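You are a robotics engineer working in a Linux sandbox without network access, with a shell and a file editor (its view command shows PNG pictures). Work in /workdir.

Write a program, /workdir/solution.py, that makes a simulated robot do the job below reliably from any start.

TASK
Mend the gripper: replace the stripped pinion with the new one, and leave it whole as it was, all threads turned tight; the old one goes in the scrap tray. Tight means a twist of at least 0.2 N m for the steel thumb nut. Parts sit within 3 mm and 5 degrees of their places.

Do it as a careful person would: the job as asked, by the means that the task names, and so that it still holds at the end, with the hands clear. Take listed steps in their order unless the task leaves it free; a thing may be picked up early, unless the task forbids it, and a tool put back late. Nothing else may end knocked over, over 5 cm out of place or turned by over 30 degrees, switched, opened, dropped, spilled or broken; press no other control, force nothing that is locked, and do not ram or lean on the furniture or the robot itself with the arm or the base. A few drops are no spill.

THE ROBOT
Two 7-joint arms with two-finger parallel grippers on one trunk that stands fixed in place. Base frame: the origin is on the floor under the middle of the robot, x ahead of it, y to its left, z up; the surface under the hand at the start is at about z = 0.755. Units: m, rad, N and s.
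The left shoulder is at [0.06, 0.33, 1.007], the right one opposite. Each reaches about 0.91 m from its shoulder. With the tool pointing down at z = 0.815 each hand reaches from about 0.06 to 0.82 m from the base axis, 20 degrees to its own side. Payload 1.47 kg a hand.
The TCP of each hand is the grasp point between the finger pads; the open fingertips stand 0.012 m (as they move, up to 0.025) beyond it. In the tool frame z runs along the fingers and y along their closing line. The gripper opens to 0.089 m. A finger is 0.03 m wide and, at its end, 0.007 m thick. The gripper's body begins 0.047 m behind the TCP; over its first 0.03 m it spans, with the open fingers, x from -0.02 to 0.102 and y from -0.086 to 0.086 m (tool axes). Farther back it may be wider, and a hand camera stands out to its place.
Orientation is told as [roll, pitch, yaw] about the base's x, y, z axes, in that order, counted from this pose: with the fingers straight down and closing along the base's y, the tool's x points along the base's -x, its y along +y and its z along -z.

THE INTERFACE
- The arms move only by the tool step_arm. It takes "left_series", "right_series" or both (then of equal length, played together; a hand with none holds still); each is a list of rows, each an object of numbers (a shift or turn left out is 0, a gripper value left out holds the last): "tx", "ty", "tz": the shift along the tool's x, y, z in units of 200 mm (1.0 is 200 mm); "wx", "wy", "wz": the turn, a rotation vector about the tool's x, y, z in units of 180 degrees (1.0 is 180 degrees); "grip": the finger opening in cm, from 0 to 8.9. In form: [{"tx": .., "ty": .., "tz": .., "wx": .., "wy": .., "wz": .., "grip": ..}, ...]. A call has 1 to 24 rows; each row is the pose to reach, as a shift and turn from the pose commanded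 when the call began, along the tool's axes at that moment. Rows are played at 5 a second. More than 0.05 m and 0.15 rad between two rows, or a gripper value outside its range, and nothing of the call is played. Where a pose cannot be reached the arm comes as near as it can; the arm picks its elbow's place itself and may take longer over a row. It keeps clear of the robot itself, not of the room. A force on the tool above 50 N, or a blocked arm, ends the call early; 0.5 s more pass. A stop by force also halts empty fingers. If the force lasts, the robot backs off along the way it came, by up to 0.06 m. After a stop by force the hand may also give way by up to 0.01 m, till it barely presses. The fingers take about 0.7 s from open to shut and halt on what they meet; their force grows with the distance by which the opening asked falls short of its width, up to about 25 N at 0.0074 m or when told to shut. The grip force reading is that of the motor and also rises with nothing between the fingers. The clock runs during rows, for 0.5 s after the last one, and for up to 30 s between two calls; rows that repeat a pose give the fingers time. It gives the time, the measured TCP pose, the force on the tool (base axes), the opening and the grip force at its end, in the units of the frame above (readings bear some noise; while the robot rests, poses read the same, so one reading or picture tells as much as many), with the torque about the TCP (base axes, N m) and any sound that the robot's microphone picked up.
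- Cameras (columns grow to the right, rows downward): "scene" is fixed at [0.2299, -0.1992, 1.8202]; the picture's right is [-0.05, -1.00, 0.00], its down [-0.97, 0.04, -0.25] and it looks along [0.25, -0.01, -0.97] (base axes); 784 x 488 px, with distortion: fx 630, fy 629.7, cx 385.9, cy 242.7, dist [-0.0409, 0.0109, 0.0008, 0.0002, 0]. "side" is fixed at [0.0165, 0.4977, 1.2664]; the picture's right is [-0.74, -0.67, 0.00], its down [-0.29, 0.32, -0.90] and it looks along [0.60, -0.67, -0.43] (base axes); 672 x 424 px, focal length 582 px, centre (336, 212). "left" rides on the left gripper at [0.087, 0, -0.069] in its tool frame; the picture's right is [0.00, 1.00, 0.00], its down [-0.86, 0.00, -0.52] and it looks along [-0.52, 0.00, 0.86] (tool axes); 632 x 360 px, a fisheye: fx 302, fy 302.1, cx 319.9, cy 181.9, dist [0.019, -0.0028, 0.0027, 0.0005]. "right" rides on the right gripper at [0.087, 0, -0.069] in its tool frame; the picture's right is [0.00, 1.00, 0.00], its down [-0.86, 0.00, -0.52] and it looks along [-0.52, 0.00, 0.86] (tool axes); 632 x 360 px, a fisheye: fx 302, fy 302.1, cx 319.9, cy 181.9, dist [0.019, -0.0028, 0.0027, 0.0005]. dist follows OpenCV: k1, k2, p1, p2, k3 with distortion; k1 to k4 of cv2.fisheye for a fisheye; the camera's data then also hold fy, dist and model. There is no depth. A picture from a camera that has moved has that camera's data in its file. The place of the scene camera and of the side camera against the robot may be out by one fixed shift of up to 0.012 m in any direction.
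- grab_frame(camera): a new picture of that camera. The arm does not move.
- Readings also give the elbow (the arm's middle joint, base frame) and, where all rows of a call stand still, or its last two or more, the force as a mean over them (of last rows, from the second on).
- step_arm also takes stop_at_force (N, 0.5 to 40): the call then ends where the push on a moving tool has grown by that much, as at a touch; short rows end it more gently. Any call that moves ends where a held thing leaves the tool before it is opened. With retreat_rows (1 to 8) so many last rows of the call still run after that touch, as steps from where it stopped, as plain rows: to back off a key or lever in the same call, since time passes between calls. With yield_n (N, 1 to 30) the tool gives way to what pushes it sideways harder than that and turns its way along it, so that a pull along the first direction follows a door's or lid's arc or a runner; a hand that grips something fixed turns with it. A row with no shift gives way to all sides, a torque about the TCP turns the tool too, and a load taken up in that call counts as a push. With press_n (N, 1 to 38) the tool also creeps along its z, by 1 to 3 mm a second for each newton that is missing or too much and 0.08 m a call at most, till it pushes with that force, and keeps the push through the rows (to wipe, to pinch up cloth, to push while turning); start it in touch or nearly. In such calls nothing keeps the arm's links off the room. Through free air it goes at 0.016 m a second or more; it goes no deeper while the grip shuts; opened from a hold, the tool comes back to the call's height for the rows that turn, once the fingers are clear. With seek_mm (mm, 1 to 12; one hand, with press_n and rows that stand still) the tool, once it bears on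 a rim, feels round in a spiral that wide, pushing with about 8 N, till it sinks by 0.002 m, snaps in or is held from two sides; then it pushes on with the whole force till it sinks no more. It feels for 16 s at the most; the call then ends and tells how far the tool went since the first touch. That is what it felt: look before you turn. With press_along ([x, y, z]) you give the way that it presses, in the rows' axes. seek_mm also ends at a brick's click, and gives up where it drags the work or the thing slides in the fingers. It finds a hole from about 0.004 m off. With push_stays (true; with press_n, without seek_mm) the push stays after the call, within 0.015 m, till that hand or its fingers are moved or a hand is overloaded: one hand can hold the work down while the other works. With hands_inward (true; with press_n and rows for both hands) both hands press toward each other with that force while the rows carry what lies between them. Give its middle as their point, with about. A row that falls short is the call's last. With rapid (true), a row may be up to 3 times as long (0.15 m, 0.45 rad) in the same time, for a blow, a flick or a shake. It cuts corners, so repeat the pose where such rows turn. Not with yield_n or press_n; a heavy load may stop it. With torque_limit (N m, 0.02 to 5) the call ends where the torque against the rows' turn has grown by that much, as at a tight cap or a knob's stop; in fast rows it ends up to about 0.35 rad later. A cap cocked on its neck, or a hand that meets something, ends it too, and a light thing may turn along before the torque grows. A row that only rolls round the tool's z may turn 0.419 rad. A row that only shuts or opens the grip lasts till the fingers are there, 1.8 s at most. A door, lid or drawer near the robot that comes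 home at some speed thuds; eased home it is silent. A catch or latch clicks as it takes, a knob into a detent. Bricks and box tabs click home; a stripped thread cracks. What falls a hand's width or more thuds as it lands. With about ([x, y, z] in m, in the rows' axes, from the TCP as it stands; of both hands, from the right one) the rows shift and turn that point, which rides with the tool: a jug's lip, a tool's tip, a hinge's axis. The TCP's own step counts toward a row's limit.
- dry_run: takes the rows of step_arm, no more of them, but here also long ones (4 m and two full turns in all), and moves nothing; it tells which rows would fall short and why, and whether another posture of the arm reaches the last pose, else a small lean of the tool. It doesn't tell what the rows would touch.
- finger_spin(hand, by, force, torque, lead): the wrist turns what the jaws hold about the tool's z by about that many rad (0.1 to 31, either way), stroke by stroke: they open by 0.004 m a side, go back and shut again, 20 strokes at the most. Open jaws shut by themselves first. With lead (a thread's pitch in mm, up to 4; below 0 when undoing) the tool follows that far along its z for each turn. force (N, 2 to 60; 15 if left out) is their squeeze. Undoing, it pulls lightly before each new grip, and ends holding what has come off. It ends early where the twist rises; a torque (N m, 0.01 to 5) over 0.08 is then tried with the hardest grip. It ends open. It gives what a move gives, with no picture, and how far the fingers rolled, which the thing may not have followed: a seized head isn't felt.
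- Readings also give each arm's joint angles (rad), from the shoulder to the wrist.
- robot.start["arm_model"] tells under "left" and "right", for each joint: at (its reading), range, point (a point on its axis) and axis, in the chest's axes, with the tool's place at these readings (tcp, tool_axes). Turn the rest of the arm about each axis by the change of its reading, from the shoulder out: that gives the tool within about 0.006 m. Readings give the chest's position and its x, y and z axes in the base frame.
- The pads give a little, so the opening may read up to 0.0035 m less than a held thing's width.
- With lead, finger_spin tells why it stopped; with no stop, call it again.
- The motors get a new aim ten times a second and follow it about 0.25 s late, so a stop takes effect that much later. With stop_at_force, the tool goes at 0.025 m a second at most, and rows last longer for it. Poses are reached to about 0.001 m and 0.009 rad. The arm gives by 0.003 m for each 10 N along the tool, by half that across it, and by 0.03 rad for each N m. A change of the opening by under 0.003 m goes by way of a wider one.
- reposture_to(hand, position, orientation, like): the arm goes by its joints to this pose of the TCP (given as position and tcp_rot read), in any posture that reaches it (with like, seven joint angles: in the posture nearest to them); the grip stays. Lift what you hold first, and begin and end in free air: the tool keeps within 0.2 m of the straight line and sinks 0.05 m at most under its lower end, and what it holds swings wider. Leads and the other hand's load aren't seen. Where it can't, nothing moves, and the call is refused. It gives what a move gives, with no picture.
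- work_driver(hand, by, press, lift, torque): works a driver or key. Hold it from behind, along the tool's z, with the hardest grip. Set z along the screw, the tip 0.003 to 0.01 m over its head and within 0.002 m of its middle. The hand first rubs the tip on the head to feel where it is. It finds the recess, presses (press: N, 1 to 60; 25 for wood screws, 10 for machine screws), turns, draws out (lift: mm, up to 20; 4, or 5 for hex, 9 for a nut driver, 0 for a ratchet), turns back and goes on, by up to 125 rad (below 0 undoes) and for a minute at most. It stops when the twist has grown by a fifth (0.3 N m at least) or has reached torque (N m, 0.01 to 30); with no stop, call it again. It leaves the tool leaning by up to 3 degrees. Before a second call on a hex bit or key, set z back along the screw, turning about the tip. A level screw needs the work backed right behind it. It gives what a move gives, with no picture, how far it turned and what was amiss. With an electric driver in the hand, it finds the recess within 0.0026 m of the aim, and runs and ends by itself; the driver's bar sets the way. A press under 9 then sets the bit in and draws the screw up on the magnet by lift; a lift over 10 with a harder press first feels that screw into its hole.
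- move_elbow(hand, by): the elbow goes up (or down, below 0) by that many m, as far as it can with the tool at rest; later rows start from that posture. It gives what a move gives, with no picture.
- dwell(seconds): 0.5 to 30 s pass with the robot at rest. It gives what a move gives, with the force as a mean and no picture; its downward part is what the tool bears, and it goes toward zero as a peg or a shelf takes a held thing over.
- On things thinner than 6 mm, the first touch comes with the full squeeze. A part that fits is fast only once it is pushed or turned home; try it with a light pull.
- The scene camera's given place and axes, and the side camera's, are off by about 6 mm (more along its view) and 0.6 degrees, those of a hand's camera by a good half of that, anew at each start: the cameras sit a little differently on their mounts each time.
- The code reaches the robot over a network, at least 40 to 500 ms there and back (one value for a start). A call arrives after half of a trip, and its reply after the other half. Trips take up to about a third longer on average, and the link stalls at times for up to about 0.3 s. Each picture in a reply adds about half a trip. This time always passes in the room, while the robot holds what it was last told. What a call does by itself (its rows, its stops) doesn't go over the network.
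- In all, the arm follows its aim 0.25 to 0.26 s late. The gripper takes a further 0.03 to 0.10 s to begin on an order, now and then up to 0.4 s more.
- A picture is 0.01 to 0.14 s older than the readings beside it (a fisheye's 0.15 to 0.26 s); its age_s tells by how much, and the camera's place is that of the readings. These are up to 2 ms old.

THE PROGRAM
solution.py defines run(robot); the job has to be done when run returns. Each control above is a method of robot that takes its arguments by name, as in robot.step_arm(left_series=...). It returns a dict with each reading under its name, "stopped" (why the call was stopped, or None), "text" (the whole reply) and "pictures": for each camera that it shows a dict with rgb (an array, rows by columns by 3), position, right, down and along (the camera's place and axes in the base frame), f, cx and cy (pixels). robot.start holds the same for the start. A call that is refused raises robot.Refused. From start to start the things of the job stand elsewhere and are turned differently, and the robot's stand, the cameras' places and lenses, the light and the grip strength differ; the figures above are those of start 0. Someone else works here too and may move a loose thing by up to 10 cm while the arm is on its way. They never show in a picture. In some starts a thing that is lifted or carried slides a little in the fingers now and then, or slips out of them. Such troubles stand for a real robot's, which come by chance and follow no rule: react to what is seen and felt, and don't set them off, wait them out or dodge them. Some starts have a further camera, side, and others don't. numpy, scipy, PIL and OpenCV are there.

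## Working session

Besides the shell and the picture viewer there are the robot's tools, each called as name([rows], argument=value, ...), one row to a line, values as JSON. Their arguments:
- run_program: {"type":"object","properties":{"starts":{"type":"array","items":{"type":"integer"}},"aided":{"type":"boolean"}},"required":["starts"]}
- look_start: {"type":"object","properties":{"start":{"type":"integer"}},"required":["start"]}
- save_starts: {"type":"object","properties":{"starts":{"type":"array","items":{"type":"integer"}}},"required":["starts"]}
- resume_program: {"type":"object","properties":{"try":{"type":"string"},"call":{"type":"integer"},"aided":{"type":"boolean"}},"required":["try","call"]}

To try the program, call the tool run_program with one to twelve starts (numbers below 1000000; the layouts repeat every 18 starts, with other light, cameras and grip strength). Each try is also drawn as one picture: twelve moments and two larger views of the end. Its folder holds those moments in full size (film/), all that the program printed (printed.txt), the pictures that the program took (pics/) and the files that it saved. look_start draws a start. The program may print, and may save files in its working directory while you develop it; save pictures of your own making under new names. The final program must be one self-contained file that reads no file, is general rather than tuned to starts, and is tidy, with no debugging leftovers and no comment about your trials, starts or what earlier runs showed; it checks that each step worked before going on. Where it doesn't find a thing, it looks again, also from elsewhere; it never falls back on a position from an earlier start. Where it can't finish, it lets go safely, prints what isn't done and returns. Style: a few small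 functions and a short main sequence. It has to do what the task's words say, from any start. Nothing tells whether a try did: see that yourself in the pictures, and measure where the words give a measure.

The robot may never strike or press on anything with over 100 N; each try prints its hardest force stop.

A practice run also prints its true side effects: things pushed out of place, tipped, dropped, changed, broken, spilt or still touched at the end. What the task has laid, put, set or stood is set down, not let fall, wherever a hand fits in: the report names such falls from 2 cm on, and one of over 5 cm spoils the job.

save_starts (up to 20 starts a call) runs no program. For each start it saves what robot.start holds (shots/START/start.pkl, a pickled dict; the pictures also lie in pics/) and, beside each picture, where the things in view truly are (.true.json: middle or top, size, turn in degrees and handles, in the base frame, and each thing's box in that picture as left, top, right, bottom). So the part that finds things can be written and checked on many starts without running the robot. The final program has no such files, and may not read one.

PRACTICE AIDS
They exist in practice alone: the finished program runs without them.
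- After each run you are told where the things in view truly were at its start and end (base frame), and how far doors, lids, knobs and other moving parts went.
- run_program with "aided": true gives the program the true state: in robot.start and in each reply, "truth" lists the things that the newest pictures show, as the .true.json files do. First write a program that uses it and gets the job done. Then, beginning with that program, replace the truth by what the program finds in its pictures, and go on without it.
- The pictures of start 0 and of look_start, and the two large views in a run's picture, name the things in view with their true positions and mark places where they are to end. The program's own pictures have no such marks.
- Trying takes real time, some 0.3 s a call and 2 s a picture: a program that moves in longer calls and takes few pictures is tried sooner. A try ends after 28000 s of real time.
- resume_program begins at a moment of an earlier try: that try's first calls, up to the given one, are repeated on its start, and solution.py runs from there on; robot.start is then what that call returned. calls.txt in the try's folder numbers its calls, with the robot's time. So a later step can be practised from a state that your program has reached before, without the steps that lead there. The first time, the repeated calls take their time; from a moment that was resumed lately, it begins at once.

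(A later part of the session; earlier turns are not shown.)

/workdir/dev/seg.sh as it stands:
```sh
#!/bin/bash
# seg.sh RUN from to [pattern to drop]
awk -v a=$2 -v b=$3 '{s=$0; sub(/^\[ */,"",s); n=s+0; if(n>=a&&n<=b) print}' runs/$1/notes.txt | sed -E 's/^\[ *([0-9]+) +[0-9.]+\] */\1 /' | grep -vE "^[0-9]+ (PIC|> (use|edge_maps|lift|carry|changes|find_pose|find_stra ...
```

```bash
cd /workdir; X="> (take|find_seated|approach_loose|recover|let_go|move_stray|find_loose|reach_for)|find_height|find_seated False|< find_stray|TROUBLE"; dev/seg.sh 031_start11 280 322 "$X"; echo; dev/seg.sh 031_start11 437 504 "$X"; echo;  dev/seg.sh 031_start11 788 795; echo; dev/seg.sh 031_start12 76 242 "$X"; dev/seg.sh 031_start12 300 326 "$X"
```

```text
280 RESULT right nut [-0.074, -0.071, 0.007] (52.0, 0)
299 < changes <[0.4925, -0.1894, 0.7552] yaw 0.0 s 0.66>  
306 < find_pose <[0.496, -0.1899, 0.7622] tilt 0 yaw 0 s 1.12> TRUE [-452, 1008, -755] tilt 180 [0, 0, 0] tilt 0 cpu 2.2
308 = look <[0.4959, -0.1896, 0.7552] yaw 0.0 s 1.43>  
308 = accept True right nut(astray [0.4959, -0.1896, 0.7552] 0) TRUE off [0.1, -0.4, -0.2] yaw 52.0 tilt 0 
311 = look <[0.4966, -0.1901, 0.7552] yaw 0.0 s 1.41>  
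311 = accept True right nut(table [0.4966, -0.1901, 0.7552] 0) TRUE off [-0.6, 0.1, -0.2] yaw 52.0 tilt 0 
311 < approach_loose 2.6180  cpu 3.3
311 STOP [0.4943, -0.1887, 0.8233] stopped in row 2 (right hand): the force on the tool passed its limit at 50 N (the readings are from after the
312 AGAIN right nut the right hand was stopped in row 2 (right hand): the force on the tool passed its limit at 50 N (the readings are from after the stop); the commanded
317 = look <[0.4964, -0.1902, 0.7552] yaw 0.0 s 1.08>  
317 = accept True right nut(table [0.4964, -0.1902, 0.7552] 0) TRUE off [-0.4, 0.2, -0.2] yaw 52.0 tilt 0 
317 < find_loose True  
320 = look <[0.4969, -0.1898, 0.7552] yaw 0.0 s 1.38>  
320 = accept True right nut(table [0.4969, -0.1898, 0.7552] 0) TRUE off [-0.9, -0.2, -0.2] yaw 52.0 tilt 0 
320 < approach_loose 2.6180  
320 STOP [0.4975, -0.1887, 0.823] stopped in row 2 (right hand): the force on the tool passed its limit at 50 N (the readings are from after the
321 AGAIN right nut the right hand was stopped in row 2 (right hand): the force on the tool passed its limit at 50 N (the readings are from after the stop); the commanded

437 RESULT bridge [-0.024, 0.014, 0.074] (-88.0, 0)
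439 < find_seated True bridge(seat [0.5705, -0.1194, 0.8532] 94) TRUE off [-24.5, 14.4, -28.7] yaw -88.0 tilt 0 cpu 4.1
447 AGAIN bridge the bridge is not held as it should be
452 < find_seated True bridge(seat [0.5705, -0.1194, 0.8532] 94) TRUE off [-24.5, 14.4, -28.7] yaw -88.0 tilt 0 cpu 4.4
459 AGAIN bridge the bridge is not held as it should be
481 < changes <[0.4925, -0.1894, 0.7552] yaw 0.0 s 0.67> <[0.5685, -0.0994, 0.7552] yaw 0.0 s 0.65> <[0.5705, -0.1354, 0.7552] yaw 0.0 s 0.59>  
488 < find_pose <[0.5455, -0.1349, 0.8317] tilt 0 yaw 95 s 0.70> TRUE [1, 30, -3] tilt 0 cpu 10.2
495 < find_pose <[0.5475, -0.1059, 0.8277] tilt 0 yaw 90 s 0.97> TRUE [-1, 1, 1] tilt 0 cpu 12.5
502 < find_pose <[0.5465, -0.1059, 0.8277] tilt 0 yaw 95 s 0.96> TRUE [0, 1, 1] tilt 0 cpu 11.9
504 = look <[0.5385, -0.1104, 0.7552] yaw 135.0 s 0.00>  
504 = accept False bridge(astray [0.5475, -0.1059, 0.7552] 90) TRUE off [-1.5, 0.9, 69.3] yaw -88.0 tilt 0 
504 AGAIN bridge there is no room for the fingers at the bridge

788 RESULT new pinion [-0.153, -0.145, 0.018] (106.0, 90)
788 > take new pinion(lost [0.4798, -0.2587, 0.7552] 23)
788 > find_seated new pinion(lost [0.4798, -0.2587, 0.7552] 23)
790 = find_height <[0.5706, -0.1194, 0.8149] yaw -0.8 s 0.78>  cpu 1.4
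790 < find_seated True new pinion(seat [0.5705, -0.1194, 0.8152] -1) TRUE off [-153.5, -144.6, -54.2] yaw 106.0 tilt 90 cpu 1.4
790 > reach_for new pinion(seat [0.5705, -0.1194, 0.8152] -1) 1.5718
792 STOP [0.572, -0.1207, 0.8586] stopped in row 8 (right hand): the force on the tool changed by as much as was asked; the commanded pose now l
793 TROUBLE reach_for the fingers met something at the new pinion
793 AGAIN new pinion the fingers met something at the new pinion
793 > let_go new pinion(seat [0.5705, -0.1194, 0.8152] -1)

76 RESULT left nut [-0.026, -0.15, 0.007] (-16.0, 180)
95 < changes <[0.5424, -0.2124, 0.755] yaw 0.0 s 0.93>  
102 < find_pose <[0.5434, -0.2199, 0.762] tilt 180 yaw 0 s 0.97> TRUE [1, 0, 0] tilt 180 [27, 98, 107] tilt 0 
102 = plan_grasp [0.5472, -0.2237, 0.7828] 2.3562 0.0388  
115 = free_spot [0.3984, -0.1264, 0.755]  cpu 1.1
115 > set_down left nut(hand [0.5434, -0.2199, 0.755] 90) [0.3984, -0.1264, 0.755] 1.5708 1.1868
117 STOP [0.3984, -0.1262, 0.7783] stopped in row 13 (right hand): the force on the tool changed by as much as was asked; the commanded pose now 
121 < set_down None left nut(astray [0.3984, -0.1143, 0.755] 90) TRUE off [-6.4, -26.7, 6.0] yaw 171.0 tilt 90 
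127 < find_pose <[0.3934, -0.1313, 0.7679] tilt 90 yaw 264 s 0.35> TRUE [-1, -10, 0] tilt 90 [177, 9, 101] tilt 0 
144 < changes <[0.3944, -0.1384, 0.755] yaw 0.0 s 0.96>  
151 < find_pose <[0.3914, -0.1409, 0.7679] tilt 90 yaw 264 s 0.62> TRUE [1, 0, 0] tilt 90 [179, 19, 101] tilt 0 
151 = plan_grasp [0.3909, -0.1454, 0.7875] -1.6755 0.0388  
161 = free_spot [0.3904, -0.1784, 0.755]  cpu 1.4
161 > set_down left nut(hand [0.3914, -0.1409, 0.755] 90) [0.3904, -0.1784, 0.755] 1.5708 1.1868
164 STOP [0.3917, -0.179, 0.7783] stopped in row 13 (right hand): the force on the tool changed by as much as was asked; the commanded pose now 
168 < set_down None left nut(astray [0.3904, -0.1663, 0.755] 90) TRUE off [-0.4, -0.7, 0.0] yaw -75.0 tilt 0 
174 < find_pose <[0.3894, -0.1668, 0.762] tilt 0 yaw 0 s 1.06> TRUE [1, 0, 0] tilt 0 [181, 45, 107] tilt 0 
176 = look <[0.3893, -0.1667, 0.755] yaw 0.0 s 1.37>  
176 = accept True left nut(astray [0.3893, -0.1667, 0.755] 0) TRUE off [0.7, -0.3, 0.0] yaw -75.0 tilt 0 
179 = look <[0.3902, -0.1664, 0.755] yaw 0.0 s 1.59>  
179 = accept True left nut(table [0.3902, -0.1664, 0.755] 0) TRUE off [-0.2, -0.6, 0.0] yaw -75.0 tilt 0 
179 < approach_loose 1.5708  cpu 7.9
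194 = find_edges <[0.3901, -0.167, 0.755] yaw 0.0 s 1.73>  
194 < take None offset [-0.0004, 0.0005, 0.0283] turn -90.0 cpu 8.1
194 OUTCOME OK left nut attempts 1 calls 118 tilt 0
194 HEARD  thud
201 RESULT left nut [-0.069, -0.038, 0.007] (-54.0, 0)
220 < changes <[0.3504, -0.4604, 0.755] yaw 0.0 s 0.23> <[0.5104, -0.4924, 0.755] yaw 0.0 s 0.23> <[0.4264, -0.3144, 0.755] yaw 0.0 s 0.22>  
227 < find_pose <[0.3379, -0.4589, 0.7679] tilt 90 yaw 174 s 0.19> TRUE [163, 351, -6] tilt 0 [232, 337, 101] tilt 0 
234 < find_pose <[0.5229, -0.4989, 0.7679] tilt 90 yaw 24 s 0.01> TRUE [-22, 391, -6] tilt 0 [47, 377, 101] tilt 0 
241 < find_pose <[0.4229, -0.3309, 0.7679] tilt 90 yaw 54 s 0.01> TRUE [78, 223, -6] tilt 0 [147, 209, 101] tilt 0 
241 AGAIN left nut the left nut is not to be seen
304 < changes <[0.1304, -0.4544, 0.755] yaw 0.0 s 0.23> <[0.2544, -0.5104, 0.755] yaw 0.0 s 0.20> <[0.3724, -0.4604, 0.755] yaw 0.0 s 0.19>  
311 < find_pose <[0.1369, -0.4579, 0.7679] tilt 90 yaw 270 s 0.44> TRUE [364, 350, -6] tilt 0 [433, 336, 101] tilt 0 
318 < find_pose <[0.2674, -0.4974, 0.7679] tilt 90 yaw 42 s 0.27> TRUE [234, 389, -6] tilt 0 [303, 375, 101] tilt 0 
325 < find_pose <[0.3504, -0.4649, 0.7679] tilt 90 yaw 180 s 0.04> TRUE [151, 357, -6] tilt 0 [220, 343, 101] tilt 0 
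325 AGAIN left nut the left nut is out of reach
```

```bash
cd /workdir && ls && wc -l dev/prog.py
```

```text
__pycache__
dev
pics
runs
shots
solution.py
start0
view
1147 dev/prog.py
```

```bash
cd /workdir && sed -n 1,420p dev/prog.py
```

```text
"""Mends the gripper on the bench: takes it apart, scraps the stripped pinion, and builds it up with the new one.

Lengths are in metres, angles in radians. A part's place is the middle of its underside.
A hand's heading is the direction from its fingers to its camera.
"""
from collections import namedtuple
from dataclasses import dataclass
from functools import cached_property
from itertools import product, repeat

import cv2
import numpy as np
from scipy import ndimage, optimize
from scipy.spatial.transform import Rotation

UP = np.array([0.0, 0.0, 1.0])
LEFT = np.pi / 2


class Trouble(Exception):
    """A step that did not work."""


def wrap(angle, period=2 * np.pi):
    return (angle + period / 2) % period - period / 2


def apart(first, second):
    """The distance between places, seen from above."""
    return np.linalg.norm(first[..., :2] - second[..., :2], axis=-1)


def towards(heading):
    return np.array([np.cos(heading), np.sin(heading), 0.0])


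def grid(middle, cells, step):
    x, y = np.mgrid[-cells:cells + 1, -cells:cells + 1] * step
    return middle + np.dstack([x, y, 0 * x])


# The parts

Edge = namedtuple("Edge", "level points normals dark_inside")
Drum = namedtuple("Drum", "low high radius teeth", defaults=[0])


def circle(level, radius, middle=0.0, dark_inside=False):
    normals = np.exp(2j * np.pi * np.arange(48) / 48)
    return Edge(level, middle + radius * normals, normals, dark_inside)


def polygon(level, corners, dark_inside=False):
    sides, count = np.roll(corners, -1) - corners, 2 + 64 // len(corners)
    points = corners[:, None] + np.outer(sides, np.arange(0.5, count) / count)
    return Edge(level, points.ravel(), np.repeat(-1j * sides / np.abs(sides), count), dark_inside)


def rectangle(level, length, width, dark_inside=False):
    return polygon(level, (length * np.array([1, -1, -1, 1]) + 1j * width * np.array([1, 1, -1, -1])) / 2, dark_inside)


def teeth(level, count, root, tip):
    return polygon(level, np.outer(np.exp(2j * np.pi * np.arange(count) / count), [np.conj(root), tip, root]).ravel())


@dataclass(eq=False)
class Kind:
    size: tuple      # length, width and height
    grip: float      # width between the fingers
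    hold: float      # height of the TCP over the underside
    seat: float      # height over the table when it is fitted
    entry: float     # height over the table of the tip of its shaft or stud
    symmetry: float  # the turn after which it looks the same; 0 if it is round
    clear: float     # the score of a clear sighting
    edges: list      # what is seen from above; the first two also show between the fingers
    drums: list      # its round shape: first what the fingers take, last the bore
    rests: tuple     # the tilts in degrees at which it can rest by itself


STUD, PITCH, THREAD = 0.052, 0.001, 0.006
NUT = Kind((0.026, 0.026, 0.014), 0.0258, 0.028, 0.107, 0.120, 0, 0.75,
           [circle(0.014, 0.0033, dark_inside=True), circle(0.014, 0.0129)],
           [Drum(0.005, 0.014, 0.0129), Drum(0, 0.005, 0.007), Drum(0, 0.014, 0.0033)], (0, 90, 180))
BRIDGE = Kind((0.132, 0.028, 0.009), 0.0278, 0.0268, 0.098, 0.120, np.pi, 0.5,
              [circle(0.009, 0.0046), rectangle(0.009, 0.132, 0.028),
               circle(0.009, 0.0036, STUD), circle(0.009, 0.0036, -STUD)],
              [Drum(0, 0.009, 0.018)], (0,))
SLEEVE = Kind((0.0165, 0.0165, 0.013), 0.0165, 0.0272, 0.084, 0.107, 0, 0.75,
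              [circle(0.013, 0.0044, dark_inside=True), circle(0.013, 0.00835)],
              [Drum(0, 0.013, 0.00835), Drum(0, 0.013, 0.0044)], (0, 90))
PINION = Kind((0.036, 0.036, 0.024), 0.0195, 0.038, 0.060, 0.107, np.pi / 2, 0.48,
              [rectangle(0.024, 0.0086, 0.0086, dark_inside=True), circle(0.024, 0.0088),
               teeth(0.010, 16, 0.0135 + 0.0022j, 0.018)],
              [Drum(0.010, 0.024, 0.0092), Drum(0, 0.010, 0.018, 0.0045), Drum(0, 0.024, 0.0048)], (0, 90, 120, 180))
TRAY, TRAY_FLOOR = (0.13, 0.11, 0.028), 0.004
# The gripper's base plate, housing, racks, shaft, studs, jaws and flange:
# how far behind the shaft, how far to either side of it, and the size.
BODY = [(0.017, 0, (0.174, 0.128, 0.008)), (0, 0, (0.136, 0.076, 0.06)), (-0.0225, 0, (0.128, 0.015, 0.07)),
        (0.0225, 0, (0.128, 0.015, 0.07)), (0, 0, (0.009, 0.009, 0.107)), (0, STUD, (0.012, 0.012, 0.12)),
        (-0.038, 0.031, (0.016, 0.016, 0.07)), (-0.076, 0.029, (0.02, 0.076, 0.052)),
        (0.048, 0, (0.044, 0.022, 0.06)), (0.063, 0, (0.074, 0.01, 0.078))]


@dataclass(eq=False)
class Part:
    name: str
    kind: Kind
    home: np.ndarray
    place: np.ndarray
    yaw: float
    where: str = "seat"         # "seat", "table", "hand", "astray" (about its place, in any pose) or "lost"
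    offset: np.ndarray = None   # its place in the tool's axes while it is held
    turn: float = 0.0           # its yaw against the hand's heading while it is held


# Seeing

Sighting = namedtuple("Sighting", "place yaw score")
Pose = namedtuple("Pose", "centre axis yaw score")  # the yaw is the way that the axis leans


def best(sightings):
    return max(sightings, key=lambda seen: seen.score)


class View:
    """A picture and its camera; `mount` corrects the camera's given place and axes."""

    def __init__(self, picture, mount=(0.0,) * 6):
        given = np.column_stack([picture[axis] for axis in ("right", "down", "along")])
        self.picture = picture
        self.position = picture["position"] + given @ mount[:3]
        self.axes = given @ Rotation.from_rotvec(mount[3:]).as_matrix()

    def project(self, points):
        lens = self.picture
        x, y, z = np.moveaxis((points - self.position) @ self.axes, -1, 0)
        k = lens.get("dist", np.zeros(5))
        if lens.get("model") == "fisheye":
            angle = np.arctan2(np.hypot(x, y), z)
            spot = (x + 1j * y) / (np.hypot(x, y) + 1e-12) * angle * np.polyval([*k[3::-1], 1], angle ** 2)
        else:
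            spot = (x + 1j * y) / np.maximum(z, 1e-3)
            spot = spot * np.polyval([k[1], k[0], 1], np.abs(spot) ** 2)
        return np.stack([lens["cx"] + lens["f"] * spot.real, lens["cy"] + lens.get("fy", lens["f"]) * spot.imag], -1)

    @cached_property
    def colours(self):
        """The picture in log colours, with the usual grey at 0."""
        colours = np.log(self.picture["rgb"].astype(np.float32) + 12)
        return colours - np.median(colours[colours.mean(-1) >= colours.mean()], axis=0)

    def sample(self, points):
        return cv2.remap(self.colours, self.project(points).astype(np.float32), None, cv2.INTER_CUBIC, borderValue=(-2,) * 3)

    def plan(self, middle, cells, step):
        """The level plane through `middle` as seen from above: rows along x, columns along y."""
        return self.sample(grid(middle, cells, step))


def blue(plan):
    return np.clip((plan[..., 2] - plan[..., 0] - 0.1) / 0.2, 0, 1)


def orange(plan):
    return np.clip((plan[..., 0] - plan[..., 2] - 0.8) / 0.3, 0, 1)


def correlate(image, kernel):
    return cv2.filter2D(image.astype(np.float32), -1, kernel.astype(np.float32), borderType=cv2.BORDER_CONSTANT)


def outside(offsets, yaw, size):
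    """How far offsets from the middle of a rectangle lie outside it."""
    turned = offsets @ [1, 1j, 0] * np.exp(-1j * yaw)
    return np.maximum(np.abs(turned.real) - size[0] / 2, np.abs(turned.imag) - size[1] / 2)


def find_patch(view, colour, size, near, reach, step=0.003):
    """The rectangle that is best filled with a colour, with none of it in a band around."""
    cells, top = int((reach + size[0]) / step), near + size[2] * UP
    filled, places = colour(view.plan(top, cells, step)), grid(near, cells, step)

    def at_yaw(yaw):
        distance = outside(grid(0, int(0.9 * size[0] / step), step), yaw, size)
        inner, band = distance < 0, (distance > 0.004) & (distance < 0.016)
        scores = correlate(filled, inner / inner.sum() - band / band.sum()) * (apart(places, near) < reach)
        return Sighting(places[scores > scores.max() - 0.003].mean(0), yaw, scores.max())

    return best(map(at_yaw, np.radians(np.arange(0, 180, 5))))


def slope_field(plan, step):
    """Slopes of the red light as complex numbers, scaled so that faint and strong edges count alike."""
    along_x, along_y = np.gradient(ndimage.gaussian_filter(plan[..., 0], 0.0004 / step), 1000 * step)
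    slope = along_x + 1j * along_y
    return slope / np.sqrt(ndimage.gaussian_filter(np.abs(slope) ** 2, 0.001 / step) + 0.03 ** 2)


def agreement(field, edge, yaw, step):
    """For each cell, how well the slopes around it follow an edge."""
    points, normals = np.exp(1j * yaw) * edge.points / step, np.exp(1j * yaw) * edge.normals
    if not edge.dark_inside:
        field, normals = field ** 2, normals ** 2
    half = int(np.abs(points).max()) + 2
    cells = np.arange(-half, half + 1)[:, None]
    kernel = np.maximum(1 - np.abs(cells - points.real), 0) * normals @ np.maximum(1 - np.abs(cells - points.imag), 0).T
    return (correlate(field.real, kernel.real) + correlate(field.imag, kernel.imag)) / len(points)


def find_edges(view, edges, near, reach, yaws=(0.0,), allowed=None):
    """Where, within reach and at about one of the yaws, the picture best shows these edges."""
    step = 0.0005 if reach < 0.03 else 0.001
    cells = int((reach + max(np.abs(edge.points).max() for edge in edges)) / step) + 6
    fields = {level: slope_field(view.plan(near + level * UP, cells, step), step) for level in {e.level for e in edges}}
    places = grid(near, cells, step)
    possible = (apart(places, near) <= reach) & (allowed(places) if allowed else True)
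    scores = np.array([sum(agreement(fields[edge.level], edge, yaw, step) for edge in edges) for yaw in yaws])
    index, row, column = np.unravel_index(np.where(possible, scores, -9).argmax(), scores.shape)
    units = np.array([1, 1, 0.03 if len(yaws) > 1 else 0])

    def misfit(change):
        x, y, yaw = [row, column, yaws[index]] + units * change
        total = 0
        for edge in edges:
            points, normals = x + 1j * y + np.exp(1j * yaw) * edge.points / step, np.exp(1j * yaw) * edge.normals
            across = ndimage.map_coordinates(fields[edge.level], [points.real, points.imag], order=1) / normals
            total -= (across if edge.dark_inside else across ** 2).real.mean()
        return total / len(edges)

    options = {"initial_simplex": np.eye(4, 3, -1), "xatol": 0.03}
    fit = optimize.minimize(misfit, np.zeros(3), method="Nelder-Mead", options=options)
    return Sighting(places[row, column] + step * fit.x * [1, 1, 0], yaws[index] + units[2] * fit.x[2], -fit.fun)


def find_height(view, edges, foot, heights, yaws):
    """Find edges that are known to lie straight above or below `foot`."""
    seen = best(find_edges(view, edges, foot + height * UP, 0.002, yaws) for height in heights)
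    ray = seen.place + edges[0].level * UP - view.position
    return seen._replace(place=seen.place + ray * ((foot - seen.place)[:2] @ ray[:2]) / (ray[:2] @ ray[:2]))


def outline(kind, axes, eye):
    """The edges that an eye sees of a round part with its centre at 0, cast onto the level of that centre."""
    half, sight, curves = kind.size[2] / 2, axes.T @ eye / np.linalg.norm(eye), []
    for low, high, radius, depth in kind.drums:
        turns = np.linspace(0, 2 * np.pi, 97 if depth else int(5000 * radius))
        rim = (radius - depth * np.minimum(np.abs(wrap(turns, np.pi / 8)) / 0.14, 1)) * np.exp(1j * turns)
        rim = np.column_stack([rim.real, rim.imag, 0 * turns])
        facing = np.cross(np.diff(rim, axis=0), UP) @ sight > 0
        curves += [rim + low * UP, rim + high * UP]
        curves += [foot + np.outer(np.arange(low, high + 1e-6, 0.001), UP) for foot in rim[:-1][facing != np.roll(facing, 1)]]
    ends = np.hstack([[curve[:-1], curve[1:]] for curve in curves])
    rays = ends.mean(0)[:, None] + np.outer(np.geomspace(0.001, 0.03, 10), sight)
    hidden = np.any([(apart(rays, 0 * UP) < radius - depth / 2 - 0.0002) & (low < rays[..., 2]) & (rays[..., 2] < high)
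                     for low, high, radius, depth in kind.drums], axis=(0, 2))
    ends = (ends[:, ~hidden] - half * UP) @ axes.T
    first, last = (ends - (eye - ends) * ends[..., 2:] / (eye[2] - ends[..., 2:])) @ [1, 1j, 0]
    return Edge(0, (first + last) / 2, 1j * (last - first) / np.sqrt(np.abs(last - first) + 1e-9), False)


def match_outline(views, kind, tilt, yaws, centres, weights):
    """Which of a grid of centres, and which way of leaning by a tilt, best explain the pictures of a round part."""
    middle, step, poses = centres.mean((0, 1)), apart(centres[0, 0], centres[0, 1]), []
    fields = [slope_field(view.sample(centres), step) for view in views]
    for yaw, spin in product(yaws, np.pi / 32 * np.arange(4 if kind is PINION else 1)):
        axes = Rotation.from_euler("ZYZ", [yaw, tilt, spin]).as_matrix()
        edges = [outline(kind, axes, view.position - middle) for view in views]
        scores = weights * sum(agreement(field, edge, 0, step) * len(edge.points) for field, edge in zip(fields, edges))
        length = sum(np.sum(np.abs(edge.normals) ** 2) for edge in edges)
        poses.append(Pose(centres.reshape(-1, 3)[scores.argmax()], axes[:, 2], yaw, scores.max() / length))
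    return best(poses)


def find_outline(views, kind, tilt, centres, weights):
    """Match a round part's outline roughly, then finely."""
    yaws = np.linspace(0, 2 * np.pi, 1 + int(29 * np.sin(tilt)), endpoint=False)
    rough = match_outline(views, kind, tilt, yaws, centres, weights)
    weight, centres = weights.flat[apart(centres, rough.centre).argmin()], grid(rough.centre, 56, 0.0005)
    return match_outline(views, kind, tilt, rough.yaw + np.radians([-6, 0, 6]), centres, weight * (apart(centres, rough.centre) < 0.003))


MAP_CELLS, MAP_STEP = 110, 0.004


def steepness(plan):
    return np.linalg.norm([ndimage.gaussian_gradient_magnitude(plan[..., k], 0.8) for k in range(3)], axis=0)


def grow(mask, by):
    return ndimage.distance_transform_edt(~mask) * MAP_STEP <= by


def bare_table(view, middle):
    """The cells of the map that show wide, plain and grey ground coming close to its middle."""
    plan = view.plan(middle, MAP_CELLS, MAP_STEP)
    marked = (steepness(plan) > 0.043) | (plan.mean(-1) < -1) | (np.ptp(plan, axis=-1) > 0.4)
    areas, _ = ndimage.label(~grow(marked, 0.018))
    close = np.unique(areas[apart(grid(middle, MAP_CELLS, MAP_STEP), middle) < 0.19])
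    return grow(np.isin(areas, [k for k in close if k and np.sum(areas == k) * MAP_STEP ** 2 > 0.005]), 0.022)


# Moving

WRIST_RANGE = np.radians(158)
ARM, WRIST = 0.695, 0.2    # from the shoulder to the wrist at the most, and from there to the TCP
TIP, WIDE = 0.0246, 0.088  # how far the fingers reach beyond the TCP, and their widest opening


def tool_axes(heading, lean=0.0):
    """The axes of a tool that points down, or leans from there with its camera's side up."""
    return Rotation.from_euler("ZXY", [heading, np.pi, lean]).as_matrix()


class Hand:
    """One arm, with the closing line of its fingers level."""

    def __init__(self, robot, side):
        self.robot, self.side, self.sign = robot, side, 1 if side == "left" else -1
        self.shoulder = np.add(robot.start["arm_model"][side]["point"][0], robot.start["chest position"])
        self.mount, self.lean = np.zeros(6), 0.0
        self.adopt(robot.start)

    def read(self, name):
        return np.array(self.reading[f"{self.side}_{name}"], float)

    @property
    def position(self):
        return self.read("position")

    @property
    def axes(self):
        return Rotation.from_euler("xyz", self.read("tcp_rot")).as_matrix() @ tool_axes(np.pi)

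    def azimuth(self, place):
        return np.arctan2(place[1] - self.shoulder[1], place[0] - self.shoulder[0])

    def within_reach(self, place):
        """The nearest place on its level that is neither too far from the shoulder nor too close to it."""
        distance, reach = apart(place, self.shoulder), np.sqrt(ARM ** 2 - (place[2] + WRIST - self.shoulder[2]) ** 2)
        return place + (place - self.shoulder) * [1, 1, 0] * (np.clip(distance, 0.26, reach) / distance - 1)

    def reaches(self, place):
        return apart(place, self.within_reach(place)) < 0.001

    def view(self):
        return View(self.robot.grab_frame(camera=self.side)["pictures"][self.side], self.mount)

    def adopt(self, reading):
        """Take the measured pose as the one that the next rows count from."""
        self.reading = reading
        self.aim, self.aim_axes = self.position, self.axes
        rough = self.azimuth(self.aim) + self.sign * self.read("joint angles")[6]
        self.heading = rough + wrap(np.arctan2(self.aim_axes[0, 1], -self.aim_axes[1, 1]) - rough)

    def step(self, rows, **options):
        self.reading = self.robot.step_arm(**{f"{self.side}_series": rows}, **options)
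        return self.reading["stopped"] or ""

    def play(self, poses, grip=None, **options):
        """Go through poses (x, y, z, heading); tells whether nothing stopped the hand."""
        for first in range(0, len(poses), 22):
            rows = []
            for pose in poses[first:first + 22]:
                shift = self.aim_axes.T @ (pose[:3] - self.aim) / 0.2
                turn = Rotation.from_matrix(self.aim_axes.T @ tool_axes(pose[3], self.lean)).as_rotvec() / np.pi
                rows.append(dict(zip(("tx", "ty", "tz", "wx", "wy", "wz"), [*shift.tolist(), *turn.tolist()])))
            if grip is not None:
                rows[0]["grip"] = 100 * grip
            stopped = self.step(rows, **options)
            if "row's line" in stopped:
                self.aim = self.aim + (self.position - self.aim) * UP
            elif stopped or "press_n" in options:
                self.adopt(self.reading)
            else:
                self.aim, self.heading, self.aim_axes = pose[:3], pose[3], tool_axes(pose[3], self.lean)
            if stopped:
                return False
        return True

    def line(self, place, heading=None, stride=0.04, via=()):
        poses = [np.r_[self.aim, self.heading]]
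        for end in (*via, np.r_[place, self.heading if heading is None else heading]):
            change = end - poses[-1]
            count = 1 + int(max(np.linalg.norm(change[:3]) / stride, abs(change[3]) / 0.13))
            poses.extend(np.linspace(poses[-1], end, count + 1)[1:])
        return [*poses[1:], end]

    def move(self, place, heading=None, grip=None, via=()):
        if not self.play(self.line(place, heading, via=via), grip):
            raise Trouble(f"the {self.side} hand was {self.reading['stopped']}")
        if np.linalg.norm(self.position - place) > 0.015:
            self.adopt(self.reading)
            raise Trouble(f"the {self.side} hand fell short")

    def settle(self, place, heading=None):
        """Move, and take out the play of the joints."""
        self.move(place, heading)
        for _ in range(6):
            error = place - self.position
            if np.linalg.norm(error * [1, 1, 0.6]) < 0.0007:
                break
            self.move(self.aim + 0.7 * error)

    def feel(self, height, force, stride=0.004):
        """Go straight up or down to a height; tells whether something stopped the hand on the way."""
        return not self.play(self.line(self.aim + (height - self.position[2]) * UP, stride=stride), stop_at_force=force)

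    def grip(self, opening):
        self.step([{"grip": 100 * min(opening, WIDE)}])

    def roll(self, angle, grip, pitch=0.0, stride=0.39, **options):
        """Set the grip, then turn the heading, following a thread; tells whether nothing stopped the hand."""
        rise, shares = pitch * angle / (2 * np.pi), np.linspace(0, 1, 2 + int(abs(angle) / stride))[1:]
        rows = [{"wz": float(-angle * share / np.pi), "tz": float(-rise * share / 0.2)} for share in shares]
        if self.step([{"grip": 100 * grip}, *rows], **options):
            self.adopt(self.reading)
            return False
        self.aim, self.heading = self.aim + rise * UP, self.heading + angle
```

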